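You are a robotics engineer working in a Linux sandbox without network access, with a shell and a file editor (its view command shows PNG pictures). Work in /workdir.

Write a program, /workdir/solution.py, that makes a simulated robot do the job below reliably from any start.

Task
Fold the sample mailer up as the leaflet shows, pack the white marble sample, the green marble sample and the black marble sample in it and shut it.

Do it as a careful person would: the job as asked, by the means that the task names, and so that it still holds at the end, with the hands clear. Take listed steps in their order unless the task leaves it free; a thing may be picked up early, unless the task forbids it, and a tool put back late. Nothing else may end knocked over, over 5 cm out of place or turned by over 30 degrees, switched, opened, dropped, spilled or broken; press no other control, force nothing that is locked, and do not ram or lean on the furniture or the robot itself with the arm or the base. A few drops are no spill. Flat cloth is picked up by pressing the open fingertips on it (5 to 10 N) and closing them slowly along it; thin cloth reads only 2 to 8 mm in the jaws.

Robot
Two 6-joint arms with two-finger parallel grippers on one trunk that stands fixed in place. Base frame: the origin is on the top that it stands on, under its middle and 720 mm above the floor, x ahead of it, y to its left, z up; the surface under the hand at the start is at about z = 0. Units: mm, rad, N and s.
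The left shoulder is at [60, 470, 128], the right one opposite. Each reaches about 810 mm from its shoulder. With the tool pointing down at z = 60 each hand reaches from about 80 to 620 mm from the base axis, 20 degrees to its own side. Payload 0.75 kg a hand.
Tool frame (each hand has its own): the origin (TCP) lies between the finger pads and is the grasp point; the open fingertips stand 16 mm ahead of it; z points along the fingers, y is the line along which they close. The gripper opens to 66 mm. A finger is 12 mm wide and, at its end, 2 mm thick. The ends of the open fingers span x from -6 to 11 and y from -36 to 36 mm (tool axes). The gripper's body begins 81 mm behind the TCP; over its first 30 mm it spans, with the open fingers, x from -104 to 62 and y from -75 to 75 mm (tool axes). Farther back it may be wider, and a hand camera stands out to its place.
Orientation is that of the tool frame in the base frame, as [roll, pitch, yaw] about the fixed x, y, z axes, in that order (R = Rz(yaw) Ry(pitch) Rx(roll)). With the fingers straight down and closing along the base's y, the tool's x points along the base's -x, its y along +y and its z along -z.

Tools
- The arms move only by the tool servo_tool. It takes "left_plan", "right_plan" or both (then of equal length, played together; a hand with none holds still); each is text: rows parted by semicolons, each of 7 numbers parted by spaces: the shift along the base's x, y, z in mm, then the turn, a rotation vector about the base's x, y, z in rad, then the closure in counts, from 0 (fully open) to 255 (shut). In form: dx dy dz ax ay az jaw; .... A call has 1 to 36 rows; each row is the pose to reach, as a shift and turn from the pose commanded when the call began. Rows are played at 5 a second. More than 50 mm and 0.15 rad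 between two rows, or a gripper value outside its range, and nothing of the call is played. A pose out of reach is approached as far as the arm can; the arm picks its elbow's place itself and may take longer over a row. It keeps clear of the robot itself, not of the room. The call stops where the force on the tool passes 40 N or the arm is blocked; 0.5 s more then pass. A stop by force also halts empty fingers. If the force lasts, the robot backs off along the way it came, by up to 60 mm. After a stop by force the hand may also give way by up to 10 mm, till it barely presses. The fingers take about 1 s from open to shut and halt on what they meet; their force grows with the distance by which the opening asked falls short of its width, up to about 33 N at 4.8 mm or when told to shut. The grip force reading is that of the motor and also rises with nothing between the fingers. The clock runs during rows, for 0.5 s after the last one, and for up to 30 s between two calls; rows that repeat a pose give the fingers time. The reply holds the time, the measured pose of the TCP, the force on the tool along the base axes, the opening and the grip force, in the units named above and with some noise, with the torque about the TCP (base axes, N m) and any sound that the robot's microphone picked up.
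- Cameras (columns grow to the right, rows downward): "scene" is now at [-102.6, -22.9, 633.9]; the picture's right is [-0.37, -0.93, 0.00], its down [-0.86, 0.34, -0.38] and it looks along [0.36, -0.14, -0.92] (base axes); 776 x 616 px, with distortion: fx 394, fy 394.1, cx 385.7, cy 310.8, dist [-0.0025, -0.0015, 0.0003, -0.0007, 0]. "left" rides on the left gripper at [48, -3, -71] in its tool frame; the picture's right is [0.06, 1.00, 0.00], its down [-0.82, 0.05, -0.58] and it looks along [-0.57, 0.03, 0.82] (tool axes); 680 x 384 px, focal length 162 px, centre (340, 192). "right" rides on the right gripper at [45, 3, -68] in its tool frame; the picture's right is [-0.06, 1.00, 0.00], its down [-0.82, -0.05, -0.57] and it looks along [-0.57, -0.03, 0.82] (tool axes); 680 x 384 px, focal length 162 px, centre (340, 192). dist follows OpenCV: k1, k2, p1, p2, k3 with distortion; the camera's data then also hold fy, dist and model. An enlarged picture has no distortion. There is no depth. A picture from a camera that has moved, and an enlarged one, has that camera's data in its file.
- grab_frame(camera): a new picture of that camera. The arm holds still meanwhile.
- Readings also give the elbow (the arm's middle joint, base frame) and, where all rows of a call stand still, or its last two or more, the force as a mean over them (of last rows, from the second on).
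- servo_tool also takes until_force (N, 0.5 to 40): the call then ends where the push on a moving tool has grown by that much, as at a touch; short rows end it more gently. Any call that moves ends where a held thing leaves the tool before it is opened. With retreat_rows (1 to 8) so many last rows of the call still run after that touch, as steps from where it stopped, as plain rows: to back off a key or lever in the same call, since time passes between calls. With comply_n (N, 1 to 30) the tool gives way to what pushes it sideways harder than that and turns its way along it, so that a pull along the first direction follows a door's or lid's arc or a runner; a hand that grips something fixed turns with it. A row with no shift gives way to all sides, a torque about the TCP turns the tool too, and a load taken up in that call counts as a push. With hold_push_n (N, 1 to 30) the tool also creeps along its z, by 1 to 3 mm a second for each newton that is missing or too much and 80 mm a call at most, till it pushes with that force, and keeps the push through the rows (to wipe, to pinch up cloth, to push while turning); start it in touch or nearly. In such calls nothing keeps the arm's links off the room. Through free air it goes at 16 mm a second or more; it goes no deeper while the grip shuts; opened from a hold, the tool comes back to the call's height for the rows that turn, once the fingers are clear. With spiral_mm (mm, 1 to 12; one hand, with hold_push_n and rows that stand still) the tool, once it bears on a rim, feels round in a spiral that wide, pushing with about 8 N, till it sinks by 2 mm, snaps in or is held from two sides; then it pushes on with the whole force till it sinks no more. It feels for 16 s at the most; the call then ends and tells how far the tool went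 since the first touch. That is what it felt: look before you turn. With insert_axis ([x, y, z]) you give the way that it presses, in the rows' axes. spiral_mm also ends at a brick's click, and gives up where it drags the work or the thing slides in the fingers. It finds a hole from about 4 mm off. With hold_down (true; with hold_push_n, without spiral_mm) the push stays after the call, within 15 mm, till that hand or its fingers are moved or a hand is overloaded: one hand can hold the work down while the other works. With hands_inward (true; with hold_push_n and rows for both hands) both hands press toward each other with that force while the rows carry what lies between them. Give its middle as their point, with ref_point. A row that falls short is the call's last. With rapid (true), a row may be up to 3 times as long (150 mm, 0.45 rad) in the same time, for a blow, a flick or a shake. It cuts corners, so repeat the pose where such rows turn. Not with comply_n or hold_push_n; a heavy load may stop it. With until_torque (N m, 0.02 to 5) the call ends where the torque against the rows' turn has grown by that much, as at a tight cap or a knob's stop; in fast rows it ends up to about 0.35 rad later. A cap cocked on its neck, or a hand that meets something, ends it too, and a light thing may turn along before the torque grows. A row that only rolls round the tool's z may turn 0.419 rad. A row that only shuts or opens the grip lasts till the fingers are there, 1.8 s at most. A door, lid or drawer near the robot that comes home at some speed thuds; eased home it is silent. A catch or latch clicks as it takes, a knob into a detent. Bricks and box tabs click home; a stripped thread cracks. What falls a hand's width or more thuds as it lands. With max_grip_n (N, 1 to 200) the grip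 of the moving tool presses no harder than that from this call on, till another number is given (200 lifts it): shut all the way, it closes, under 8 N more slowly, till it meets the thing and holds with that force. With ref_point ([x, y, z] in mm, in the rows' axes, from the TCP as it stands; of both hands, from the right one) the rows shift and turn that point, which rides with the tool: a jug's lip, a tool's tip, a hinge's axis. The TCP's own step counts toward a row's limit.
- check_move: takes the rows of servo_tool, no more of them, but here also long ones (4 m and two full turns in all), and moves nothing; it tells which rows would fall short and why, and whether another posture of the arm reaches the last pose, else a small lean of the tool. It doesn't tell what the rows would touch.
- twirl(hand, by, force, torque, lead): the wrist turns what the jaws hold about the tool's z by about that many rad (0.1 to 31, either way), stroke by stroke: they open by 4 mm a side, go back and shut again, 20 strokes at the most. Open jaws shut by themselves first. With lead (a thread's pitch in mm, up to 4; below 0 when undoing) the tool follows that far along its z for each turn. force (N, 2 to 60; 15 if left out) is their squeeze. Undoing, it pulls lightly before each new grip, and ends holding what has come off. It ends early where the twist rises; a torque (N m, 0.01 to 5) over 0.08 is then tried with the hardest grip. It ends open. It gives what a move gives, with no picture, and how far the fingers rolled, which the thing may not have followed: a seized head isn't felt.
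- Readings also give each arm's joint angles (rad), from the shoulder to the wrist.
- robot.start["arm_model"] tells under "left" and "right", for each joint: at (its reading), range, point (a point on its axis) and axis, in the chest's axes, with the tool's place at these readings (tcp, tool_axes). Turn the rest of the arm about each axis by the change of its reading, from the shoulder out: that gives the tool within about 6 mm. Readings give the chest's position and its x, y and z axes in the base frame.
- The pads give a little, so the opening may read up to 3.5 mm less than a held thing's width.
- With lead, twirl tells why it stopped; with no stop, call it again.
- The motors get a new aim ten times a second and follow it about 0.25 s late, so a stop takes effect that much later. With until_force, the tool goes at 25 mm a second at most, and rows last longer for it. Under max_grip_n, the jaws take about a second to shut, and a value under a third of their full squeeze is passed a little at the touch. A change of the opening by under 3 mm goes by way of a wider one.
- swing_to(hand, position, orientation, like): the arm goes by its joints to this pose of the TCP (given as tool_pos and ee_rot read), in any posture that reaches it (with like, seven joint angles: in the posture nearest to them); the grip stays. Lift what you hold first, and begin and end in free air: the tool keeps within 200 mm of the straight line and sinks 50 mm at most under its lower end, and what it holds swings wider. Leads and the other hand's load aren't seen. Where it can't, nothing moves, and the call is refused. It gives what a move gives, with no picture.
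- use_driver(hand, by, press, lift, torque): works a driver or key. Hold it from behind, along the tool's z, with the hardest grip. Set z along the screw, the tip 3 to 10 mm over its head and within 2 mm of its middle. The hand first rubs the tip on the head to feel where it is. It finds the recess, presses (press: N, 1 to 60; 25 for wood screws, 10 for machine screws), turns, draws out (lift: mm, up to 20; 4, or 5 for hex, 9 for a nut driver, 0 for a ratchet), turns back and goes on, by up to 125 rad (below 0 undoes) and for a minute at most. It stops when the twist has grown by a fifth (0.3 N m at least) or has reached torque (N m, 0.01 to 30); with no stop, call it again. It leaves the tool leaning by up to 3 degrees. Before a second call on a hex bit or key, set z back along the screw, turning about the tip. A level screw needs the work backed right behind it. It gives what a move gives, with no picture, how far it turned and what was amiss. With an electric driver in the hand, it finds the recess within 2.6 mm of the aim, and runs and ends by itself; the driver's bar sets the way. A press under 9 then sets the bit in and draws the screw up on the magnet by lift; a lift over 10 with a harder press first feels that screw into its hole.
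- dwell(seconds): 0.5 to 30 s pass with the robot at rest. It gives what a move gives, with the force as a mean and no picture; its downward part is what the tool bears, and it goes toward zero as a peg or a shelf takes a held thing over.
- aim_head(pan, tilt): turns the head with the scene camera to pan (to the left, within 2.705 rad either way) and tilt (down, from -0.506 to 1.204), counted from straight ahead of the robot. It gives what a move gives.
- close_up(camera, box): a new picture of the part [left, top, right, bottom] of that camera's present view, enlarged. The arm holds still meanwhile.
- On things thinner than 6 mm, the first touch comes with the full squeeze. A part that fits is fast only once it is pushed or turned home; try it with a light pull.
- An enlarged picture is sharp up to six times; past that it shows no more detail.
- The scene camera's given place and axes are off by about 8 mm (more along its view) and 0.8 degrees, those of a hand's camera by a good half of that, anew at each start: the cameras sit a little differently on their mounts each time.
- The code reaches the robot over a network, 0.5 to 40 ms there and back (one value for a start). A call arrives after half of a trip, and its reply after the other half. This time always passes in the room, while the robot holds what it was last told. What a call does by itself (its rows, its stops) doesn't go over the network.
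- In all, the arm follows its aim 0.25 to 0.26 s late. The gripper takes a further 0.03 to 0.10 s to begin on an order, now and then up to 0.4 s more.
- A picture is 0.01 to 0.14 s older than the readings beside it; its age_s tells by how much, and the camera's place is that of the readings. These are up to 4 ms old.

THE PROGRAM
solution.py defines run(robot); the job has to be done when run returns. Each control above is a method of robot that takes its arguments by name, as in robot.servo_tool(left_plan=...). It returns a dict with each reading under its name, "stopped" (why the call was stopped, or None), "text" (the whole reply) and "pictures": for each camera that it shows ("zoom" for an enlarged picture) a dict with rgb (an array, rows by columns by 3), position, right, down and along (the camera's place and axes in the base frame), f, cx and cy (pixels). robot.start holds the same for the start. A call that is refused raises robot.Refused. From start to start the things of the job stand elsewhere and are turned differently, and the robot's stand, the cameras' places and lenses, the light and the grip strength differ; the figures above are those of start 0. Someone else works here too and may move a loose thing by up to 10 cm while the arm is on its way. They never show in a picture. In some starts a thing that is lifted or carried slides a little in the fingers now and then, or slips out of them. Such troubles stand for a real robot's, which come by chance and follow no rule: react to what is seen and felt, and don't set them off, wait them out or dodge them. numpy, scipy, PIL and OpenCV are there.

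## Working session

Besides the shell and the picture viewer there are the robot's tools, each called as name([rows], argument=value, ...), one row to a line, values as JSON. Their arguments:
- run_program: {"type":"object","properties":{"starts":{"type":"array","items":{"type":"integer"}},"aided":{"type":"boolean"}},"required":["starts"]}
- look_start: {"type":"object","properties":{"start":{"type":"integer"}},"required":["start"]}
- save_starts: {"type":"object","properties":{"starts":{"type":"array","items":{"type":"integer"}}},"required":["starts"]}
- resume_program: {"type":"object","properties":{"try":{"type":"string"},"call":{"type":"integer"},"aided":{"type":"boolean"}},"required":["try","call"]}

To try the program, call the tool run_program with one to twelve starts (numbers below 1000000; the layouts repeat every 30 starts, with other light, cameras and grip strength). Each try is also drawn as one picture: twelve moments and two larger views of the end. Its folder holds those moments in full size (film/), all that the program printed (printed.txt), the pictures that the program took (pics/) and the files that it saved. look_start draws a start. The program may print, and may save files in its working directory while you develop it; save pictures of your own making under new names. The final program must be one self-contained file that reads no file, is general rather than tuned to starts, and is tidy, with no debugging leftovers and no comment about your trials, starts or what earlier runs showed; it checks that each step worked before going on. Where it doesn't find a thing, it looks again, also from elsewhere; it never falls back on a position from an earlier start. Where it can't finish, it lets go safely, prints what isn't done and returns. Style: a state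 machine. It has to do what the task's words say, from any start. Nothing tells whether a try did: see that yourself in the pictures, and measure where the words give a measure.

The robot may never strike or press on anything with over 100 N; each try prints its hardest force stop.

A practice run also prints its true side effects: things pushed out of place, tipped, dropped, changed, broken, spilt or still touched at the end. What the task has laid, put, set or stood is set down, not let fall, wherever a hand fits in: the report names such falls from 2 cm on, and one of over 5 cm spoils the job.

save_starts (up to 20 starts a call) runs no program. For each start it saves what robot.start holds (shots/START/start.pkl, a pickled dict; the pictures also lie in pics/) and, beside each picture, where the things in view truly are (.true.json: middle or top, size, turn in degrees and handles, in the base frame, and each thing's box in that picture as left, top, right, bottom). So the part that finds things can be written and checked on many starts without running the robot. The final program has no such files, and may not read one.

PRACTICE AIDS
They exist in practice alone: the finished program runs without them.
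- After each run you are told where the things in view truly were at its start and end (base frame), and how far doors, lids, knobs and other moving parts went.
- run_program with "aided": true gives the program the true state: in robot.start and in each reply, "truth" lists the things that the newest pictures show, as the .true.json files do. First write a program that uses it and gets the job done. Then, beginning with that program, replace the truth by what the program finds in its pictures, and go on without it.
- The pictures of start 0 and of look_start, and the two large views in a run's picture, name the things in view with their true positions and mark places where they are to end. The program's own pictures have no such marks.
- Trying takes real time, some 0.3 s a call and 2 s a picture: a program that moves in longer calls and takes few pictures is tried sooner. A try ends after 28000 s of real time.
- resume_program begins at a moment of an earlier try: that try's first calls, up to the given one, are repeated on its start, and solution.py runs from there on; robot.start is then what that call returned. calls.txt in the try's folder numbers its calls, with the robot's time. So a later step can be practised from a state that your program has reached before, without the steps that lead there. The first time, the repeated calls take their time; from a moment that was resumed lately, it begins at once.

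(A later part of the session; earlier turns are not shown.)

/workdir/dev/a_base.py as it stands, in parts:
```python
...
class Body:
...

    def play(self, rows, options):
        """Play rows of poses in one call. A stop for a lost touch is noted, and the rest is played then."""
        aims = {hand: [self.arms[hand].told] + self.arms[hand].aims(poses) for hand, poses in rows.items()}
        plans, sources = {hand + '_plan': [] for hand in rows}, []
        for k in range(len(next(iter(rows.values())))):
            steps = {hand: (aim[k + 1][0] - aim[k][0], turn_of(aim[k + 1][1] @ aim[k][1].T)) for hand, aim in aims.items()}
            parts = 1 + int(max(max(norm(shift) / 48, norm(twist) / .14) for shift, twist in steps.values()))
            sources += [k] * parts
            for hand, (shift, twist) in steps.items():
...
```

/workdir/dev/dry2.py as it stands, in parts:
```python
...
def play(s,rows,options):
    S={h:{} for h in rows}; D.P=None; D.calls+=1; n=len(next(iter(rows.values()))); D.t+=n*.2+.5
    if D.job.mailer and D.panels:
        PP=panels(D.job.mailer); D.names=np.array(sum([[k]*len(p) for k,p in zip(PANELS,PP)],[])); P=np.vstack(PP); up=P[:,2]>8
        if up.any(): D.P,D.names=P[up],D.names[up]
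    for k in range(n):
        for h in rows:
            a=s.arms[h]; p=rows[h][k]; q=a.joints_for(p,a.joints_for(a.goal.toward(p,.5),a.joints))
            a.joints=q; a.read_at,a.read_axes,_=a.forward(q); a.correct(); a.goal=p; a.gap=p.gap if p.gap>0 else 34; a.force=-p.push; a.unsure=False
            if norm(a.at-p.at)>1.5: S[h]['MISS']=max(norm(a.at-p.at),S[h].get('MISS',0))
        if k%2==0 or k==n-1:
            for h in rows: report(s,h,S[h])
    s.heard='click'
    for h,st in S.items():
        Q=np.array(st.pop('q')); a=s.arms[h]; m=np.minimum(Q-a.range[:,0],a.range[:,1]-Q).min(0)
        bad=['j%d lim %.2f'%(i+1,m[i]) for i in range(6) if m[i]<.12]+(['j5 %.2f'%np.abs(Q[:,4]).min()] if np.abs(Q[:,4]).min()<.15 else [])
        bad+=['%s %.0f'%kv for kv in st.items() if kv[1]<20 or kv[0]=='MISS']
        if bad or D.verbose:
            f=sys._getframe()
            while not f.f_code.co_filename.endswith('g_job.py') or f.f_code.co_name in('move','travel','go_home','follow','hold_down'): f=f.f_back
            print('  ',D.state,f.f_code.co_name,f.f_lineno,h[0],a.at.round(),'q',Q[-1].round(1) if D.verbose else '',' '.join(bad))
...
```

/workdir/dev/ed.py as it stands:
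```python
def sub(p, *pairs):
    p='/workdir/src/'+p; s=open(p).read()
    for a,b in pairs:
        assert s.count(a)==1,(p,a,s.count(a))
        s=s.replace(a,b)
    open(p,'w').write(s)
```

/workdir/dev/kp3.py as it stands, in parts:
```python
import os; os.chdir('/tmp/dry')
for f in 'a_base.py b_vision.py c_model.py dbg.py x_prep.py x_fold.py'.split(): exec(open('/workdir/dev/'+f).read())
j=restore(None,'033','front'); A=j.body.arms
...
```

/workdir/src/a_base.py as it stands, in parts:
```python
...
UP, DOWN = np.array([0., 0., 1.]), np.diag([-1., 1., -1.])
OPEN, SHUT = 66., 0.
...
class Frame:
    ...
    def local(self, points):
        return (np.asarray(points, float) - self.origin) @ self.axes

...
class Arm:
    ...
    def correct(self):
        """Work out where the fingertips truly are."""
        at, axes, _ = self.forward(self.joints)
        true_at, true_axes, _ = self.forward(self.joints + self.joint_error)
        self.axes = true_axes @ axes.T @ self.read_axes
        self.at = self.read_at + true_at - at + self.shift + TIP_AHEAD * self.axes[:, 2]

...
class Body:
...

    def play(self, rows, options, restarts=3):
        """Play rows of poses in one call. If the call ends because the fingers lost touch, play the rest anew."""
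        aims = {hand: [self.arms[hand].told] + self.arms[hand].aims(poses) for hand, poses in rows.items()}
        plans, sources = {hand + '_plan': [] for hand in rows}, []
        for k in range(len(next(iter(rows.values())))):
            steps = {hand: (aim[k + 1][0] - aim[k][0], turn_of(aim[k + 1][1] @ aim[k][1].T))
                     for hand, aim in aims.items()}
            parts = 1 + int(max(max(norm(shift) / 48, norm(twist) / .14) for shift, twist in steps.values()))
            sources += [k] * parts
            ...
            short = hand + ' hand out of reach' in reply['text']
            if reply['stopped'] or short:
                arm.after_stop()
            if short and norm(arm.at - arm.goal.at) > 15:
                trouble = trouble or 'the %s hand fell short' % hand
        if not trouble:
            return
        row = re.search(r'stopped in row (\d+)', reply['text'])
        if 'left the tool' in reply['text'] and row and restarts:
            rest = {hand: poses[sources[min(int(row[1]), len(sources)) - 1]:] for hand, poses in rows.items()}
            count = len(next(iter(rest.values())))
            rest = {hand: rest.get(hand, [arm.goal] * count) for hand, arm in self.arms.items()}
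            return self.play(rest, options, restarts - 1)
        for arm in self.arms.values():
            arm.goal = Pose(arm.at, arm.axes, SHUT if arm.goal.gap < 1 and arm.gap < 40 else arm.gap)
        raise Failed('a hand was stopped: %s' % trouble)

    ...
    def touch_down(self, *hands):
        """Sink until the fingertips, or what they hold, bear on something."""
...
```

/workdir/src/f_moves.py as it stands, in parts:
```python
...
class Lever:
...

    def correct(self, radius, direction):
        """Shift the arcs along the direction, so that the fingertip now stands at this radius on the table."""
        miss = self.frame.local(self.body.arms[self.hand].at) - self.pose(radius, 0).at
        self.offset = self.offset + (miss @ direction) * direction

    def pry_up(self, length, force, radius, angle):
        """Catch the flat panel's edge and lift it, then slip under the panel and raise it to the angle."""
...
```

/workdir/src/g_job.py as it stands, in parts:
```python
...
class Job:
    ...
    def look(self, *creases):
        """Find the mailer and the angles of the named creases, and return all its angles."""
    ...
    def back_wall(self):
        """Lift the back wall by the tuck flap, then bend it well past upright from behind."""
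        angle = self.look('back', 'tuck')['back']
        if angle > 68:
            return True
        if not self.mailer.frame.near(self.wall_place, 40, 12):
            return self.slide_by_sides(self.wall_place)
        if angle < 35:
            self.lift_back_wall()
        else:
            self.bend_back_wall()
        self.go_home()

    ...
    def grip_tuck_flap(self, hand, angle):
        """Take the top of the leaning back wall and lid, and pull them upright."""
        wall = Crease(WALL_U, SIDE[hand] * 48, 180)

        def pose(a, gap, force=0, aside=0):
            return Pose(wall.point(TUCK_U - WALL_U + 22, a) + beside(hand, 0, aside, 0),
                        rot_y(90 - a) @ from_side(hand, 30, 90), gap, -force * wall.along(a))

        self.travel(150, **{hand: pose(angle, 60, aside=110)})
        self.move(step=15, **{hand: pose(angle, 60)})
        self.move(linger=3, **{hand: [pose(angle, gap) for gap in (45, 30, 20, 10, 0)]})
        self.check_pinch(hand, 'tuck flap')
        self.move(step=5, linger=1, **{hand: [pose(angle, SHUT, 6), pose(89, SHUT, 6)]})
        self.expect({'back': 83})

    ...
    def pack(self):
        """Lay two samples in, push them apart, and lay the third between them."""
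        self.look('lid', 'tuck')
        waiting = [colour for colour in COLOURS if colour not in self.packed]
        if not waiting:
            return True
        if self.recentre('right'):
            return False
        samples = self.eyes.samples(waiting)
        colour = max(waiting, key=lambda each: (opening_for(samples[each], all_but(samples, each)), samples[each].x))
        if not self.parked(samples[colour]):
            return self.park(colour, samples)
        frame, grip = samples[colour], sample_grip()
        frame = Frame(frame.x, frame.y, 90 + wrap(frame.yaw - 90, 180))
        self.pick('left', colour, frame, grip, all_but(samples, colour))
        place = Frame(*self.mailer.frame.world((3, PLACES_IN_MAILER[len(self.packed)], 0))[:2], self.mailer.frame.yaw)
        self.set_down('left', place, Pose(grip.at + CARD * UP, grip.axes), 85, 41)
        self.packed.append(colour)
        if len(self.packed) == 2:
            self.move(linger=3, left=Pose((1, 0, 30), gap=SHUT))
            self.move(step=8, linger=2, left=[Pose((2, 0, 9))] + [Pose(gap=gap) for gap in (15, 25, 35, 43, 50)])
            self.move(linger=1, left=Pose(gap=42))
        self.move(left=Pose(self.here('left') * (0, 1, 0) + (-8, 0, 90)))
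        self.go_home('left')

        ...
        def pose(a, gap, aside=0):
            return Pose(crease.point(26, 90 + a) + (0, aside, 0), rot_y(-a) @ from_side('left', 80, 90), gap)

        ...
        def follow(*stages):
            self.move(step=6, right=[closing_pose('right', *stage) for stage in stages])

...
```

```bash
cd /workdir; dev/T 058_start72 198 242 150; echo; dev/L 058_start72 198 262; echo; for s in 60 62 66 67 70; do dev/L 058_start$s | grep -A2 "STATE front_wall" | grep -v "^--" | head -12; done
```

```text
#198 t279 calibrate_arms:1408 | r [-194 -392.6 230] e[-0.4 -0.3 -0.1] F[-0 1 -1] g66.2
#199 t279 look:1239<front_wall:1416 close_up
#200 t284 hold_down:1256<front_wall:1419 | l [20 -50 15] e[1.9 -0.9 -0.9] F[-0 -0 1] g0.0
#201 t284 hold_down:1256<front_wall:1419 | l [20 -50 15] e[2.2 -0.5 -1.4] F[0 -3 -2] g0.0
#202 t285 hold_down:1256<front_wall:1419 | l [20 -50 15] e[-0.3 0.3 0.6] F[-0 1 -2] g0.0
#203 t286 hold_down:1257<front_wall:1419 | l [20 -50 6] e[0 -0.6 0.2] F[0 0 2] g0.0
#204 t287 hold_down:1258<front_wall:1419 | l [20 -50 3.5] e[-0.2 -1.1 2.5] F[-0 1 4] g0.0
#205 t287 hold_down:1258<front_wall:1419 | l [20 -50 1] e[-0.6 -1.9 4.8] F[1 2 7] g0.0
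#206 t289 hold_down:1259<front_wall:1419 | l [20 -50 5.8] e[1.1 0.7 -0.3] F[-2 -6 12] g0.0
#207 t294 front_wall:1423 | r [-106.3 -55 42.9] e[-0.2 0 1.1] F[-0 0 2] g66.2
#208 t296 front_wall:1423 | r [-106.3 -55 30.9] e[-0 1.1 0.5] F[-0 -0 1] g66.2
#209 t296 front_wall:1423 | r [-106.3 -55 28.4] e[0.5 -0.4 0.2] F[0 0 2] g66.2
#210 t297 front_wall:1423 | r [-106.3 -55 25.9] e[0.3 -0.2 1.3] F[-3 -1 7] g65.2
#211 t298 front_wall:1423 | r [-106.3 -55 23.4] e[0.1 -0.3 3.7] F[-9 -5 13] g65.0
#212 t299 front_wall:1423 | l [20 -50 5.8] e[1.3 1.1 -0.6] F[2 3 24] g0.0 | r [-94.3 -55 27.1] e[-8.4 3.9 -0.3] F[-16 -8 16] g65.1
#213 t301 front_wall:1423 | l [20 -50 5.8] e[1 0.9 -0.7] F[8 3 24] g0.0 | r [-102.7 -55 27.1] e[9 -6.7 3.7] F[1 2 -2] g66.0
#214 t304 front_wall:1423 | l [20 -50 5.8] e[0.9 0.8 -0.7] F[7 2 25] g0.0 | r [-93.9 -55 57.9] e[10.6 -7.9 1.3] F[-0 -1 -2] g66.0
#215 t307 front_wall:1423 | l [20 -50 5.8] e[1 1 -0.5] F[1 1 23] g0.0 | r [-112.7 -55 28.3] e[0.1 -0.4 -1.1] F[-1 0 2] g66.0
#216 t308 front_wall:1423 | l [20 -50 5.8] e[1 1 -0.6] F[2 2 25] g0.0 | r [-95.7 -55 28.9] e[-0.3 0.3 0.2] F[-1 -1 0] g66.0
#217 t312 front_wall:1423 | l [20 -50 5.8] e[1 1.1 -0.6] F[2 2 24] g0.0 | r [-49.1 -55 70.8] e[0.8 -0.3 1] F[-2 -2 1] g66.0
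#218 t314 front_wall:1424 | l [20 -50 5.8] e[1 1.1 -0.6] F[2 3 25] g0.0 | r [-106 -55 70.1] e[0.9 -0.6 0.4] F[2 2 -1] g66.0
#219 t316 release:1263<front_wall:1434 | l [20 -50 11.8] e[1.4 0.5 0.1] F[0 0 -2] g0.0
#220 t316 release:1264<front_wall:1434 | l [35.6 -42.7 36.4] e[1.3 -0.1 0.2] F[-1 -3 -1] g0.0
#221 t322 front_wall:1435 | l [261.2 291.8 200] e[-0.1 0.7 -1.6] F[1 -2 1] g0.0 | r [-193.8 -392.2 230] e[-0.1 0.8 0.2] F[-1 1 -2] g66.0
#222 t322 look:1239<front_wall:1416 close_up
#223 t326 hold_down:1256<front_wall:1419 | l [20 -50 15] e[0.6 -0.5 0.5] F[1 -0 1] g0.0
#224 t327 hold_down:1257<front_wall:1419 | l [20 -50 6] e[0.2 -0.2 0.5] F[1 -0 2] g0.0
#225 t328 hold_down:1258<front_wall:1419 | l [20 -50 3.5] e[0.4 0 2.2] F[0 2 7] g0.0
#226 t330 hold_down:1259<front_wall:1419 | l [20 -50 5.7] e[0.3 0 -0.3] F[-0 -5 23] g0.0
#227 t335 front_wall:1423 | r [-106.3 -55 42.9] e[-0.4 0.6 0.2] F[-1 1 2] g66.0
#228 t336 front_wall:1423 | r [-106.3 -55 30.9] e[0.9 0.3 0.3] F[0 -1 2] g66.0
#229 t337 front_wall:1423 | r [-106.3 -55 28.4] e[0.6 0 -0.2] F[0 0 2] g66.0
#230 t338 front_wall:1423 | r [-106.3 -55 25.9] e[0.4 0.2 1.4] F[-3 -2 6] g65.6
#231 t339 front_wall:1423 | l [20 -50 5.7] e[0.4 0.2 -0.4] F[-2 -3 20] g0.0 | r [-94.3 -55 27.2] e[-8.4 4.1 -0.3] F[-6 -4 3] g65.3
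#232 t341 front_wall:1423 | l [20 -50 5.7] e[0.2 0 -0.5] F[6 -2 24] g0.0 | r [-102.8 -55 27.2] e[8.4 -5.5 2.9] F[-1 1 -2] g65.7
#233 t344 front_wall:1423 | l [20 -50 5.7] e[-0.3 2.8 -0.5] F[5 -5 15] g0.0 | r [-93.9 -55 58.1] e[10.4 -8.2 0.7] F[-0 0 -2] g65.7
#234 t347 front_wall:1423 | l [20 -50 5.7] e[-0.2 2.9 -0.4] F[-0 3 22] g0.0 | r [-112.8 -55 28.4] e[-0.1 -0.7 -1.1] F[0 1 1] g65.7
#235 t348 front_wall:1423 | l [20 -50 5.7] e[-0.2 2.8 -0.5] F[1 3 27] g0.0 | r [-95.7 -55 29] e[-0.1 1 1.1] F[-1 -1 1] g65.7
#236 t352 front_wall:1423 | l [20 -50 5.7] e[-0.2 2.8 -0.5] F[2 3 25] g0.0 | r [-49.2 -55 71] e[0.6 0.3 1.5] F[-3 -1 1] g65.7
#237 t354 front_wall:1424 | l [20 -50 5.7] e[-0.2 2.7 -0.5] F[0 4 27] g0.0 | r [-106 -55 70.3] e[0.2 -0.7 -0.3] F[2 2 -1] g65.7
#238 t355 release:1263<front_wall:1434 | l [20 -50 11.7] e[-0.1 0.9 0.5] F[-0 -1 -2] g0.0
#239 t356 release:1264<front_wall:1434 | l [35.6 -42.7 36.3] e[0 -0.3 -0.3] F[0 -3 -2] g0.0
#240 t362 front_wall:1435 | l [261.3 291.3 200] e[0.4 0.7 -0.8] F[-0 -1 0] g0.0 | r [-194.7 -392.1 230] e[-0.6 1.1 0] F[-1 1 -2] g65.7
#241 t362 look:1239<front_wall:1416 close_up
#242 t366 hold_down:1256<front_wall:1419 | l [20 -50 15] e[1.1 0.3 -0.2] F[-0 -1 1] g0.0

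/workdir/runs/058_start72
#198 t279 STATE front_wall cpu 19
#199 t279 look (197.8 9.7 37.1) bare 69 f=7
#199 t279 true (190 23 37) 
#221 t322 STATE front_wall cpu 21
#222 t322 look (198 10 37.2) bare 80 f=5
#222 t322 true (190 23 37) 
#240 t362 STATE front_wall cpu 22
#241 t362 look (196.7 9.8 37.3) bare 66 f=8
#241 t362 true (189 23 38) 
#260 t402 STATE front_wall cpu 23
#261 t402 look (196.4 9.4 37.3) bare 67 f=8
#261 t402 true (189 23 38) 

#171 t255 STATE front_wall cpu 19
#172 t255 look (195.3 -11.6 37.8) bare 77 f=0
#172 t255 true (201 -14 38) 
#202 t305 STATE front_wall cpu 20
#203 t305 look (200.4 -3.7 36.5) bare 67 f=4
#203 t305 true (206 -6 37) 
#226 t348 STATE front_wall cpu 21
#227 t348 look (199.8 -5.2 37.4) bare 30 f=38
#227 t348 true (206 -8 37) 
#250 t387 STATE front_wall cpu 22
#251 t387 look (211.2 6.2 38.8) bare 0 f=75
#251 t387 true (216 4 39) 
#192 t271 STATE front_wall cpu 21
#193 t271 look (205.8 -3.1 36.8) bare 86 f=1
#193 t271 true (217 -6 36) 
#221 t318 STATE front_wall cpu 22
#222 t318 look (205.7 2.2 36.8) bare 78 f=0
#222 t318 true (216 -1 37) 
#251 t368 STATE front_wall cpu 24
#252 t368 look (213.9 10.8 34.5) bare 55 f=13
#252 t368 true (225 8 34) 
#277 t413 STATE front_wall cpu 25
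#278 t413 look (213.7 12.6 34.5) bare 34 f=34
#278 t413 true (225 10 34) 
#163 t238 STATE front_wall cpu 18
#164 t238 look (206.5 1.1 35.2) bare 72 f=5
#164 t238 true (206 1 35) 
#186 t280 STATE front_wall cpu 19
#187 t280 look (211.1 3.2 34) bare 52 f=29
#187 t280 true (210 3 34) 
#207 t319 STATE front_wall cpu 20
#208 t319 look (214.3 5.6 34.2) bare 0 f=89
#208 t319 true (213 6 34) 
#164 t236 STATE front_wall cpu 18
#165 t236 look (192.4 -9.1 34) bare 72 f=10
#165 t236 true (197 -12 33) 
#193 t285 STATE front_wall cpu 19
#194 t285 look (198.7 -1 32) bare 81 f=16
#194 t285 true (203 -4 31) 
#218 t329 STATE front_wall cpu 20
#219 t329 look (198.8 -1.8 32) bare 58 f=34
#219 t329 true (203 -5 31) 
#238 t367 STATE front_wall cpu 21
#239 t367 look (198.4 -0.8 31.9) bare 14 f=87
#239 t367 true (202 -5 31) 
```

```bash
cd /workdir; ls runs | tail -30; ls runs/056_start61*; grep -n -A18 "def pry_up" runs/056_start61*/solution.py 2>/dev/null || find runs/056_start61* -name "*.py"
```

```text
050_start29
051_start30
051_start32
051_start35
051_start47
052_start47
053_start47
054_start47
055_start47
056_start60
056_start61
056_start62
056_start64
056_start65
056_start66
056_start67
056_start68
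056_start69
056_start70
056_start71
056_start72
057_start60
058_start60
058_start61
058_start62
058_start66
058_start67
058_start68
058_start70
058_start72
calls.txt
film
film.png
log.txt
mark_0.pkl
mark_100.pkl
mark_124.pkl
mark_125.pkl
mark_144.pkl
mark_161.pkl
mark_179.pkl
mark_194.pkl
mark_195.pkl
mark_235.pkl
mark_259.pkl
mark_29.pkl
mark_293.pkl
mark_294.pkl
mark_342.pkl
mark_363.pkl
mark_384.pkl
mark_403.pkl
mark_404.pkl
mark_416.pkl
mark_428.pkl
mark_440.pkl
mark_452.pkl
mark_464.pkl
mark_54.pkl
mark_6.pkl
mark_73.pkl
pics
printed.txt
solution.py
trace.txt
1047:    def pry_up(self, length, force, radius, angle):
1048-        """Catch the flat panel's edge and lift it, then slip under the panel and raise it to the angle."""
1049-        self.body.travel(self.frame, 60, **{self.hand: self.pose(length + 10, 0, ahead=14)})
1050-        self.body.move(self.frame, step=5, **{self.hand: self.pose(length + 10, 0, ahead=2)})
1051-        self.body.touch_down(self.hand)
1052-        self.table += self.body.arms[self.hand].at[2] - self.pose(length, 0).at[2]
1053-        self.follow([(length + 10, 0, 0, -4), (length, 0, 2, -4), (length, 0, force, -4), (length, 0, force, -2)],
1054-                    step=3, linger=1)
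1055-        self.follow([(length, a, force, 3 * min(a / 14, 1)) for a in sweep(0, 32, 12)], step=4)
1056-        self.follow([(length, 32), (length + 10, 32), (length + 12, 8), (length + 10, 1, 0, -1)], step=8)
1057-        self.follow([(length + 5, 1, 0, -1), (length - 7, 2)], step=4)
1058-        self.follow([(np.interp(a, (0, 40), (length - 7, radius)), a, 2 * max(0, 1 - a / 60),
1059-                      np.interp(a, (0, 14, 30, 60), (0, 2, 2, .8))) for a in sweep(0, angle, angle // 6)], step=6)
1060-
1061-
1062-def ear_pose(hand, end, angle, force=0):
1063-    """The shut fingertips behind an ear that stands at the angle. `end` is -1 at the front and 1 at the back."""
1064-    along, behind = beside(hand, -end * sin(angle), cos(angle), 0), beside(hand, end * cos(angle), sin(angle), 0)
1065-    radius = np.interp(angle, (90, 140), (43, 32 if end > 0 else 40))
```

```bash
cd /workdir; for s in 60 61 62 64 65 66 67 68 69 70 71 72; do echo "== $s"; dev/L 056_start$s | grep -A2 "STATE front_wall\|STATE back_wall" | grep "look" | cut -c1-70; dev/L 056_start$s | grep "!!.*\(front_wall\|back_wall\)" | cut -c1-120; done
```

```text
== 60
#197 t282 look (201.2 -10.5 35.3) bare 72 f=1
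#226 t339 look (212.8 -5.7 32.9) bare 0 f=84
#227 t339 look (213 -5 32.9) bare 0 b=-1 t=1
#273 t425 look (186.1 -28 45.4) bare 0 b=50 t=3
#293 t464 look (191.4 -37.2 49.6) bare 11 b=110 t=32
== 61
#236 t341 look (195.7 -8.4 38.1) bare 66 f=4
#260 t378 look (199.1 -3.7 38.7) bare 69 f=3
#294 t441 look (199.9 -2.8 39) bare 0 f=77
#295 t441 look (200 -2 38.9) bare 0 b=-1 t=3
#343 t531 look (184.1 -20.8 49.8) bare 75 b=51 t=4
#364 t571 look (181.9 -37.9 58.9) bare 470 b=52 t=-0
#385 t612 look (170.7 -62.2 70.4) bare 452 b=54 t=1
#404 t651 look (169.9 -62.9 71.3) bare 366 b=84 t=-0
#249 t362 !! front_wall:1395 stopped in row 8 (right hand): force at 40 N 
== 62
== 64
#227 t319 look (208.5 -3.7 38.1) bare 70 f=4
#253 t376 look (209 -4.5 38.5) bare 0 f=77
#254 t376 look (209.1 -4.6 38.5) bare 0 b=-1 t=2
#308 t469 look (207.7 -7.4 39.6) bare 0 b=82 t=1
== 65
#176 t253 look (184.8 -3.2 37.9) bare 62 f=3
#204 t310 look (185.3 -2.7 38) bare 0 f=78
#205 t310 look (185.5 -2.2 38) bare 0 b=-1 t=3
#252 t397 look (171.5 -18.9 46.6) bare 12 b=51 t=4
#272 t436 look (171.9 -16.7 46.3) bare 89 b=84 t=0
== 66
== 67
== 68
== 69
#177 t257 look (202.2 -1.7 36) bare 75 f=1
#203 t313 look (203.6 -0.6 36.1) bare 0 f=81
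#204 t313 look (204.1 -0.7 36.1) bare 0 b=-1 t=3
#255 t403 look (182.1 -18.1 46.2) bare 0 b=52 t=-0
#276 t444 look (181.4 -18.4 46.2) bare 116 b=84 t=1
== 70
#212 t296 look (190.5 -3.4 37.4) bare 88 f=7
#242 t355 look (199.8 1.9 36.1) bare 6 f=78
#243 t355 look (200.2 1.8 36.1) bare 9 b=-1 t=3
#290 t443 look (177.6 -17 45.2) bare 0 b=52 t=3
#309 t482 look (177.6 -17.4 45) bare 58 b=82 t=2
== 71
#180 t253 look (189 -11.4 36.5) bare 78 f=3
#205 t291 look (189.4 -7.5 36.6) bare 72 f=5
#229 t344 look (190 -6.8 37) bare 14 f=88
#230 t344 look (190.4 -6.4 37) bare 0 b=-1 t=3
#273 t428 look (168.2 -24.5 46.5) bare 0 b=52 t=0
#289 t464 look (168.4 -23.8 46.2) bare 411 b=83 t=1
#194 t274 !! front_wall:1395 stopped in row 8 (right hand): force at 40 N 
== 72
#236 t337 look (197.4 9.7 37.2) bare 53 f=9
#257 t372 look (198.2 13.6 37.3) bare 62 f=9
#278 t407 look (197.8 17.3 37.4) bare 61 f=9
#299 t441 look (195.8 22.1 37.4) bare 78 f=6
#319 t475 look (196 25.8 37.5) bare 72 f=6
#246 t356 !! front_wall:1395 stopped in row 9 (right hand): force at 40 N 
#267 t390 !! front_wall:1395 stopped in row 8 (right hand): force at 40 N 
#288 t425 !! front_wall:1395 stopped in row 9 (right hand): force at 40 N 
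#308 t459 !! front_wall:1395 stopped in row 8 (right hand): force at 40 N 
```

```bash
cd /workdir; dev/T 056_start72 242 247 170; dev/T 056_start71 190 194 170;  dev/T 056_start71 213 222 170; dev/T 056_start69 186 196 170; dev/T 056_start64 235 244 170; echo; dev/T 058_start68 232 240 170;  dev/T 058_start61 242 250 170; dev/T 058_start67 172 180 170
```

```text
#242 t351 front_wall:1395 | r [-106.3 -55 42.9] e[-0.6 0.7 -0.3] F[-0 1 2] g66.0
#243 t352 front_wall:1395 | r [-106.3 -55 30.9] e[0.4 0.4 0.3] F[-0 1 1] g66.0
#244 t353 front_wall:1395 | r [-106.3 -55 28.4] e[0.1 0.5 0] F[-2 -0 4] g65.4
#245 t354 front_wall:1395 | r [-106.3 -55 25.9] e[-0 0.5 2.3] F[-5 -4 8] g65.5
#246 t356 front_wall:1395 | l [15.9 -47 5.5] e[0 0 0] F[-1 1 2] g0.0 | r [-100 -51.5 28.2] e[0 0 0] F[1 0 0] g66.0
#247 t357 let_go:1205 | l [15.9 -47 5.5] e[-6.5 -2.8 5.7] F[-2 1 4] g17.3
#190 t270 front_wall:1395 | r [-106.3 -55 30.9] e[0.7 1.3 -0.4] F[-0 0 1] g65.7
#191 t270 front_wall:1395 | r [-106.3 -55 28.4] e[0.9 0.9 0] F[0 -0 0] g65.7
#192 t272 front_wall:1395 | r [-106.3 -55 25.9] e[0.4 0.5 1] F[0 0 3] g65.4
#193 t272 front_wall:1395 | r [-106.3 -55 23.4] e[0.3 0.6 3.3] F[-8 -2 11] g64.9
#194 t274 front_wall:1395 | l [15.1 -50.2 5.9] e[0 0 0] F[0 1 1] g0.0 | r [-97.8 -51.9 26.8] e[0 0 0] F[1 0 2] g66.0
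#213 t306 front_wall:1395 | r [-106.3 -55 28.4] e[0.6 -0.2 -0] F[0 0 2] g66.1
#214 t307 front_wall:1395 | r [-106.3 -55 25.9] e[0.2 0.3 0.9] F[-2 -2 5] g65.3
#215 t307 front_wall:1395 | r [-106.3 -55 23.4] e[-0.1 0.4 3.2] F[-7 -4 10] g64.9
#216 t310 front_wall:1395 | l [15 -50 5.8] e[1.3 2.7 -0.3] F[9 7 21] g0.0 | r [-96.3 -55 26.5] e[2.3 -0.6 0.5] F[-14 -4 7] g65.8
#217 t313 front_wall:1395 | l [15 -50 5.8] e[1.2 2.2 -0.3] F[8 6 22] g0.0 | r [-87.5 -55 57.4] e[0.3 -1.1 -3.3] F[-10 0 -3] g65.8
#218 t315 front_wall:1395 | l [15 -50 5.8] e[1.1 2 -0.2] F[3 7 22] g0.0 | r [-106.3 -55 27.7] e[0.5 -1.4 -1] F[-2 -0 4] g65.9
#219 t317 front_wall:1395 | l [15 -50 5.8] e[0.8 1.9 -0.4] F[3 7 23] g0.0 | r [-89.3 -55 28.3] e[-1.1 0.5 -0.3] F[-2 -3 1] g66.0
#220 t320 front_wall:1395 | l [15 -50 5.8] e[0.7 1.8 -0.4] F[3 7 22] g0.0 | r [-49.5 -55 69] e[-5.4 2.3 -4] F[-8 -1 2] g66.0
#221 t322 front_wall:1396 | l [15 -50 5.8] e[0.7 1.8 -0.4] F[4 6 19] g0.0 | r [-99.6 -55 69.6] e[0.3 -0.2 -0.6] F[2 2 -2] g66.0
#222 t324 front_wall:1398 | r [-131.8 -55 26.5] e[-0.5 0.3 -0.6] F[-0 0 1] g0.0
#186 t273 front_wall:1395 | r [-106.3 -55 28.4] e[-0.1 0.6 -0.3] F[-2 -1 4] g65.8
#187 t274 front_wall:1395 | r [-106.3 -55 25.9] e[0 0.7 2] F[-6 -2 8] g65.8
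#188 t276 front_wall:1395 | l [15 -50 4.8] e[0.6 0.2 -0.1] F[5 1 18] g0.0 | r [-96.3 -55 27.9] e[1.2 0.9 -0.1] F[-12 -3 5] g65.8
#189 t279 front_wall:1395 | l [15 -50 4.8] e[0.7 0.1 -0.1] F[9 5 20] g0.0 | r [-87.5 -55 58.7] e[0.1 0.5 -2.2] F[-8 1 -3] g65.8
#190 t282 front_wall:1395 | l [15 -50 4.8] e[0.7 0.1 -0.2] F[1 3 19] g0.0 | r [-106.3 -55 29.1] e[-1 -0.3 -1] F[-1 1 2] g65.8
#191 t284 front_wall:1395 | l [15 -50 4.8] e[0.7 0.2 -0.3] F[1 -2 19] g0.0 | r [-89.3 -55 29.7] e[-0.4 0.6 0] F[-2 -2 1] g65.8
#192 t287 front_wall:1395 | l [15 -50 4.8] e[1.3 0.3 -0.3] F[2 1 19] g0.0 | r [-49.5 -55 70.4] e[-5.5 3.3 -4.7] F[-7 -2 1] g65.8
#193 t288 front_wall:1396 | l [15 -50 4.8] e[1.2 0.3 -0.3] F[2 4 20] g0.0 | r [-99.6 -55 70.9] e[1.3 -1.5 -0.1] F[1 3 -1] g65.8
#194 t290 front_wall:1398 | r [-131.8 -55 27.9] e[-0.6 0.3 -1.9] F[0 1 0] g0.0
#195 t291 front_wall:1398 | r [-131.8 -55 27.9] e[-1 -0.3 -1.2] F[-1 0 -2] g0.0
#196 t292 front_wall:1398 | r [-131.8 -55 27.9] e[0.6 0.8 0.3] F[0 2 -1] g0.0
#235 t330 hold_down:1236<front_wall:1392 | l [15 -50 4.3] e[-0.5 -1 -0.6] F[1 -2 19] g0.0
#236 t336 front_wall:1395 | r [-106.3 -55 42.9] e[0.6 0.7 0.2] F[0 1 1] g65.9
#237 t337 front_wall:1395 | r [-106.3 -55 30.9] e[1.1 1.3 1] F[1 1 2] g65.9
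#238 t338 front_wall:1395 | r [-106.3 -55 28.4] e[1.1 -0.4 0] F[-0 0 2] g65.9
#239 t338 front_wall:1395 | r [-106.3 -55 25.9] e[0.9 -0.3 2.2] F[-4 -2 8] g65.6
#240 t341 front_wall:1395 | l [15 -50 4.3] e[0.5 0.8 0.1] F[4 -6 9] g0.0 | r [-96.3 -55 28.1] e[0.6 1.8 0] F[-11 -1 3] g65.9
#241 t344 front_wall:1395 | l [15 -50 4.3] e[0.4 0.8 -0.3] F[6 2 19] g0.0 | r [-87.5 -55 58.9] e[-0.9 1 -3.2] F[-11 -1 -2] g65.9
#242 t346 front_wall:1395 | l [15 -50 4.3] e[0.5 0.8 -0.3] F[1 2 19] g0.0 | r [-106.3 -55 29.3] e[-0.6 -0.2 -1.1] F[-1 -0 1] g65.9
#243 t348 front_wall:1395 | l [15 -50 4.3] e[0.5 0.8 -0.3] F[1 4 22] g0.0 | r [-89.3 -55 29.9] e[-0.3 0.4 -1.5] F[-1 -1 1] g65.9
#244 t351 front_wall:1395 | l [15 -50 4.3] e[0.5 0.7 -0.3] F[3 4 20] g0.0 | r [-49.5 -55 70.6] e[-4.2 1.5 -2.9] F[-8 -3 1] g65.9

#232 t343 front_wall:1423 | r [-106.3 -55 42.9] e[-1.4 -0 0.2] F[0 0 2] g65.9
#233 t344 front_wall:1423 | r [-106.3 -55 42.9] e[-0.9 0 0.1] F[-0 0 1] g65.9
#234 t345 front_wall:1423 | r [-106.3 -55 30.9] e[-0.9 0 0.8] F[0 0 2] g65.9
#235 t346 front_wall:1423 | r [-106.3 -55 28.4] e[-1 -0 0.2] F[-0 -0 2] g65.8
#236 t346 front_wall:1423 | r [-106.3 -55 25.9] e[-0.7 0.1 2.6] F[-4 -1 8] g65.6
#237 t348 front_wall:1423 | l [20 -50 4.9] e[1.9 2.7 -0.2] F[2 4 24] g0.0 | r [-94.3 -55 28.5] e[-6.8 4 -0.2] F[-8 -2 9] g65.5
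#238 t350 front_wall:1423 | l [20 -50 4.9] e[1.8 2.9 -0.3] F[7 5 24] g0.0 | r [-101.1 -55 28.5] e[5.7 -4.7 3.7] F[0 1 -1] g65.9
#239 t353 front_wall:1423 | l [20 -50 4.9] e[1.6 2.8 -0.3] F[8 8 26] g0.0 | r [-92.3 -55 59.3] e[7.2 -7.6 0.9] F[1 0 -2] g65.9
#240 t355 front_wall:1423 | l [20 -50 4.9] e[1.6 2.5 -0.4] F[3 5 26] g0.0 | r [-111.1 -55 29.7] e[-2 0.1 -0.3] F[-0 1 1] g65.9
#242 t358 front_wall:1423 | r [-106.3 -55 42.9] e[-1.5 -1.3 1.2] F[-0 -0 1] g65.5
#243 t359 front_wall:1423 | r [-106.3 -55 42.9] e[-1 -0.8 -0.4] F[-2 -2 0] g65.5
#244 t360 front_wall:1423 | r [-106.3 -55 42.9] e[0.6 0.5 -0.2] F[-1 -1 1] g65.5
#245 t361 front_wall:1423 | r [-106.3 -55 30.9] e[1 0.8 0.3] F[1 0 1] g65.5
#246 t362 front_wall:1423 | r [-106.3 -55 28.4] e[0.2 0.7 0] F[-0 -0 1] g65.5
#247 t362 front_wall:1423 | r [-106.3 -55 25.9] e[-0 0.6 2.2] F[-3 -1 7] g65.3
#248 t364 front_wall:1423 | l [20 -50 4.7] e[0.1 -0.3 -0.7] F[-0 -0 24] g0.0 | r [-94.3 -55 28.1] e[-7.5 5 -0.4] F[-13 -5 13] g65.2
#249 t366 front_wall:1423 | l [20 -50 4.7] e[-0 -0.4 -0.6] F[5 -4 24] g0.0 | r [-101.8 -55 28.1] e[5.6 -3.9 1.9] F[-1 2 -1] g65.7
#250 t369 front_wall:1423 | l [20 -50 4.7] e[-0 -0.4 -0.6] F[7 -2 24] g0.0 | r [-93 -55 58.9] e[10 -8.6 1.8] F[-1 -0 -2] g66.0
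#172 t248 hold_down:1259<front_wall:1419 | l [20 -50 4.7] e[1.5 3.1 -0] F[-2 -7 14] g0.0
#173 t254 front_wall:1423 | r [-106.3 -55 42.9] e[-0.7 0.7 0.2] F[-1 1 1] g66.0
#174 t255 front_wall:1423 | r [-106.3 -55 30.9] e[-0.4 0.9 -0.2] F[-0 1 2] g66.0
#175 t255 front_wall:1423 | r [-106.3 -55 28.4] e[-0.4 0.4 0.7] F[-2 0 4] g65.7
#176 t256 front_wall:1423 | r [-106.3 -55 25.9] e[-0.6 0.4 3.1] F[-7 -6 12] g65.3
#177 t258 front_wall:1423 | l [20 -50 4.7] e[1.5 3.6 -0.1] F[2 4 24] g0.0 | r [-94.3 -55 28.9] e[-6.5 5.2 -0.2] F[-10 -4 10] g65.2
#178 t260 front_wall:1423 | l [20 -50 4.7] e[1.6 3.6 -0.1] F[9 7 25] g0.0 | r [-100.8 -55 28.9] e[6.6 -5.1 1.8] F[-3 2 -1] g66.0
#179 t262 front_wall:1423 | l [20 -50 4.7] e[1.1 3.4 -0.1] F[8 8 25] g0.0 | r [-92 -55 59.8] e[10.4 -8.5 2] F[-1 0 -2] g66.0
#180 t265 front_wall:1423 | l [20 -50 4.7] e[0.9 3.1 -0.1] F[3 5 26] g0.0 | r [-110.8 -55 30.1] e[-0.2 -0.7 -1.1] F[-2 -0 3] g65.9
```

```bash
cd /workdir/dev; cat ed.py; python3 - <<'E'
from ed import sub
sub('f_moves.py',
("""    def correct(self, radius, direction):
        \"\"\"Shift the arcs along the direction, so that the fingertip now stands at this radius on the table.\"\"\"
        miss = self.frame.local(self.body.arms[self.hand].at) - self.pose(radius, 0).at
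        self.offset = self.offset + (miss @ direction) * direction

""", ""),
("""self.pose(length + 10, 0, ahead=14)""", """self.pose(length + 3.5, 0, ahead=14)"""),
("""self.pose(length + 10, 0, ahead=2)})
        self.body.touch_down(self.hand)
        self.correct(length, UP)
        self.follow([(length + 10, 0, 0, -2), (length - 2, 0, 0, -2)], step=3, linger=1)
        self.correct(length, self.crease.inward)
        self.follow([(length, 0, force / 2, -2), (length, 0, force, -1)], step=3, linger=1)
""", """self.pose(length + 3.5, 0, ahead=2)})
        self.body.touch_down(self.hand)
        self.offset = (self.body.arms[self.hand].at - self.pose(length, 0).at) * UP
        self.follow([(length + 3.5, 0, 4, -3.5), (length, 0, force, -4), (length, 0, force, -2)], step=2, linger=1)
"""))
sub('g_job.py',
("angle = self.look('back', 'tuck')['back']", "angle = self.look('back')['back']"),
("""        self.look('lid', 'tuck')
        waiting""", """        self.look('back')
        waiting"""),
("pose(89, SHUT, 6)]})", "pose(91, SHUT, 6)]})"))
sub('a_base.py',
("def play(self, rows, options, restarts=3):", "def play(self, rows, options):"),
("""        if 'left the tool' in reply['text'] and row and restarts:
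            rest = {hand: poses[sources[min(int(row[1]), len(sources)) - 1]:] for hand, poses in rows.items()}
            count = len(next(iter(rest.values())))
            rest = {hand: rest.get(hand, [arm.goal] * count) for hand, arm in self.arms.items()}
            return self.play(rest, options, restarts - 1)
""", """        if 'left the tool' in reply['text'] and row:
            first = max(1, sources[min(int(row[1]), len(sources)) - 1])
            count = sources[-1] + 1 - first
            rest = {hand: rows[hand][first:] if hand in rows else [arm.goal] * count for hand, arm in self.arms.items()}
            return self.play(rest, options) if count else None
"""))
E
cd ..; dev/L 058_start60 250 700 190 | grep -v samples | head -90
```

```text
def sub(p, *pairs):
    p='/workdir/src/'+p; s=open(p).read()
    for a,b in pairs:
        assert s.count(a)==1,(p,a,s.count(a))
        s=s.replace(a,b)
    open(p,'w').write(s)
/workdir/runs/058_start60
#250 t387 STATE front_wall cpu 22
#251 t387 look (211.2 6.2 38.8) bare 0 f=75
#251 t387 true (216 4 39) 
#262 t411 wait front_wall:1430 rfe=-63 fw=156 lfe=-63
#266 t422 STATE front_wall cpu 23
#267 t422 look (213 7 38.9) bare 0 f=92
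#267 t422 true (218 5 39) 
#267 t422 STATE back_wall cpu 24
#268 t422 look (213.4 6.9 38.9) bare 0 b=-0 t=1
#268 t422 true (218 5 39) 
#307 t482 wait lift_back_wall:1468<back_wall:1445 rfe=-33 fw=92 bw=102
#314 t495 STATE back_wall cpu 26
#315 t495 look (212.4 1.5 39.6) bare 0 b=48 t=0
#315 t495 true (217 -1 40) l=1 tf=2
#330 t522 wait bend_back_wall:1487<back_wall:1447 bw=144 rfe=-33 fw=92
#335 t534 STATE back_wall cpu 27
#336 t534 look (210.1 -1.4 40.7) bare 717 b=107 t=16
#336 t534 true (214 -3 41) l=1 lbe=-5 tf=2
#336 t534 STATE turn_mailer cpu 28
#337 t534 look (210.4 -0.8 40.7) bare 625 b=107 lfe=-3 lbe=-28 rfe=-32 rbe=-14
#337 t534 true (214 -3 41) l=1 lbe=-5 tf=2
#355 t559 STATE turn_mailer cpu 29
#356 t559 look (216.1 -0.8 7.6) bare 11 b=76 lfe=-28 lbe=-6 rfe=-31 rbe=-5
#356 t559 true (221 -4 7) lbe=-5
#370 t578 STATE turn_mailer cpu 31
#371 t578 look (215.1 -1.4 1.5) bare 0 b=75 lfe=-29 lbe=-3 rfe=-32 rbe=-3
#371 t578 true (220 -4 1) lbe=-5
#371 t578 STATE ears cpu 32
#372 t578 look (215.1 -1.5 1.5) bare 0 b=75 lfe=-30 lbe=-3 rfe=-32 rbe=-4
#372 t578 true (220 -4 1) lbe=-5
#392 t617 wait ears:1521 lfe=137 fw=86 bw=76 rfe=-32
#400 t638 wait ears:1521 lbe=131 fw=86 lfe=80 bw=75 rfe=-32
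#404 t651 STATE ears cpu 33
#405 t651 look (214.7 -2.9 1.4) bare 0 b=74 lfe=80 lbe=76 rfe=-33 rbe=-4
#405 t651 true (220 -6 1) 
#425 t688 wait ears:1521 rfe=134 fw=86 lfe=80 lbe=76 bw=75
#435 t710 wait ears:1521 rbe=129 fw=86 lfe=80 rfe=78 lbe=76 bw=71
#439 t724 STATE ears cpu 35
#440 t724 look (214.6 -0.2 1.8) bare 0 b=70 lfe=78 lbe=75 rfe=76 rbe=74
#440 t724 true (220 -3 2) 
#440 t724 STATE side_walls cpu 36
#441 t724 look (214.7 0.2 1.5) bare 8 b=68 lo=-3 lt=0 li=1 ro=0 rt=2 ri=-2
#441 t724 true (220 -3 2) 
#453 t750 wait raise_side:1613<side_walls:1544 lfe=80 fw=89 rfe=90 row=90 rbe=90 lbe=76
#457 t763 STATE side_walls cpu 37
#458 t763 look (214.6 2.6 1.8) bare 342 b=67 lo=-1 lt=3 li=-1 ro=36 rt=8 ri=-1
#458 t763 true (219 0 2) lbe=76 low=1 riw=1
#464 t779 look (192.8 4.1 2.9) bare 1759 b=91 ro=34
#464 t779 true (196 1 2) bw=79 fw=89 l=2 lbe=76 lfe=80 low=1 rbe=74 tf=8
#466 t779 look (192.3 4.2 2.6) bare 170 b=78 ro=35
#466 t779 true (196 1 2) bw=79 fw=89 l=2 lbe=76 lfe=80 low=1 rbe=74 tf=8
#473 t794 w roll_side 1625 fw=88 bw=79 row=86 rwt=4 riw=3 | r F[-2. -2. -0.] g65.8
#476 t798 w roll_side 1627 fw=88 bw=80 row=87 rwt=70 riw=58 | r F[ 0. -2. 2.] g47.9
#521 t872 STATE side_walls cpu 41
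#522 t872 look (194.5 5.6 3.2) bare 9 b=81 lo=-5 lt=7 li=2 ro=49 rt=41 ri=68
#522 t872 true (199 2 3) lbe=75 low=1
#530 t887 look (190.3 8 3.5) bare 911 b=111 ro=46
#530 t887 true (194 5 3) bw=86 fw=90 l=2 lbe=75 lfe=79 low=1 rbe=83 riw=70 tf=1
#538 t900 w roll_side 1621 fw=89 bw=87 row=86 rwt=80 riw=53 | r F[-2. -2. 16.] g65.0
#541 t902 w roll_side 1627 fw=89 bw=87 row=89 rwt=98 riw=62 | r F[-5. -8. 32.] g47.5
#549 t917 !! lock_side:1637<side_walls:1554 stopped in row 2 (right hand): force at 44 N 
#560 t936 STATE side_walls cpu 43
#561 t936 look (190.4 9.1 4) bare 64 b=83 lo=-5 lt=9 li=-3 ro=51 rt=50 ri=69
#561 t936 true (195 6 4) lbe=75
#568 t955 STATE side_walls cpu 44
#569 t955 look (215.3 -1.9 0.4) bare 3 b=82 lo=-4 lt=7 li=-0 ro=51 rt=54 ri=63
#569 t955 true (220 -5 0) rwt=54
#575 t968 look (214.2 -2.4 1.1) bare 331 b=88 ro=48
#575 t968 true (218 -5 1) bw=88 fw=90 l=1 lbe=75 lfe=79 rbe=84 riw=62
#581 t980 w roll_side 1621 fw=89 bw=88 row=85 rwt=88 riw=23 | r F[-3. -4. 17.] g64.8
#584 t982 w roll_side 1627 fw=89 bw=91 row=91 rwt=96 riw=9 | r F[-6. -9. 32.] g46.7
#593 t996 !! lock_side:1634<side_walls:1554 stopped in row 7 (right hand): force at 40 N 
#604 t1016 STATE side_walls cpu 46
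#605 t1016 look (214.9 4 0.7) bare 9 b=80 lo=-3 lt=2 li=1 ro=52 rt=47 ri=50
#605 t1016 true (219 1 1) lbe=75
#612 t1030 look (213.8 4.6 1.2) bare 264 b=88 ro=50
#612 t1030 true (218 1 1) bw=88 fw=90 l=1 lbe=75 lfe=79 rbe=84 riw=40
#617 t1042 w roll_side 1621 fw=89 bw=88 row=81 rwt=96 riw=6 | r F[-3. -8. 18.] g65.7
#620 t1043 w roll_side 1627 fw=89 bw=91 row=90 rwt=98 riw=2 | r F[-5. -7. 32.] g47.0
#627 t1058 !! lock_side:1634<side_walls:1554 stopped in row 8 (right hand): force at 40 N 
#638 t1077 STATE side_walls cpu 48
#639 t1077 look (213.9 7.6 1) bare 9 b=80 lo=-3 lt=1 li=2 ro=53 rt=44 ri=45
#639 t1077 true (218 4 1) lbe=75
#645 t1090 look (212.9 9 1.6) bare 339 b=88 ro=49
#645 t1090 true (217 5 1) bw=87 fw=90 l=2 lbe=75 lfe=79 rbe=84 riw=31
#651 t1102 w roll_side 1621 fw=89 bw=87 row=90 rwt=68 riw=33 | r F[-4. -8. 18.] g65.3
#652 t1104 !! roll_side:1627<side_walls:1551 stopped in row 5 (right hand): force at 40 N 
#663 t1123 STATE side_walls cpu 50
#664 t1123 look (213.6 22.5 0.1) bare 148 b=-0 lo=-1 lt=4 li=-0 ro=55 rt=43 ri=47
```

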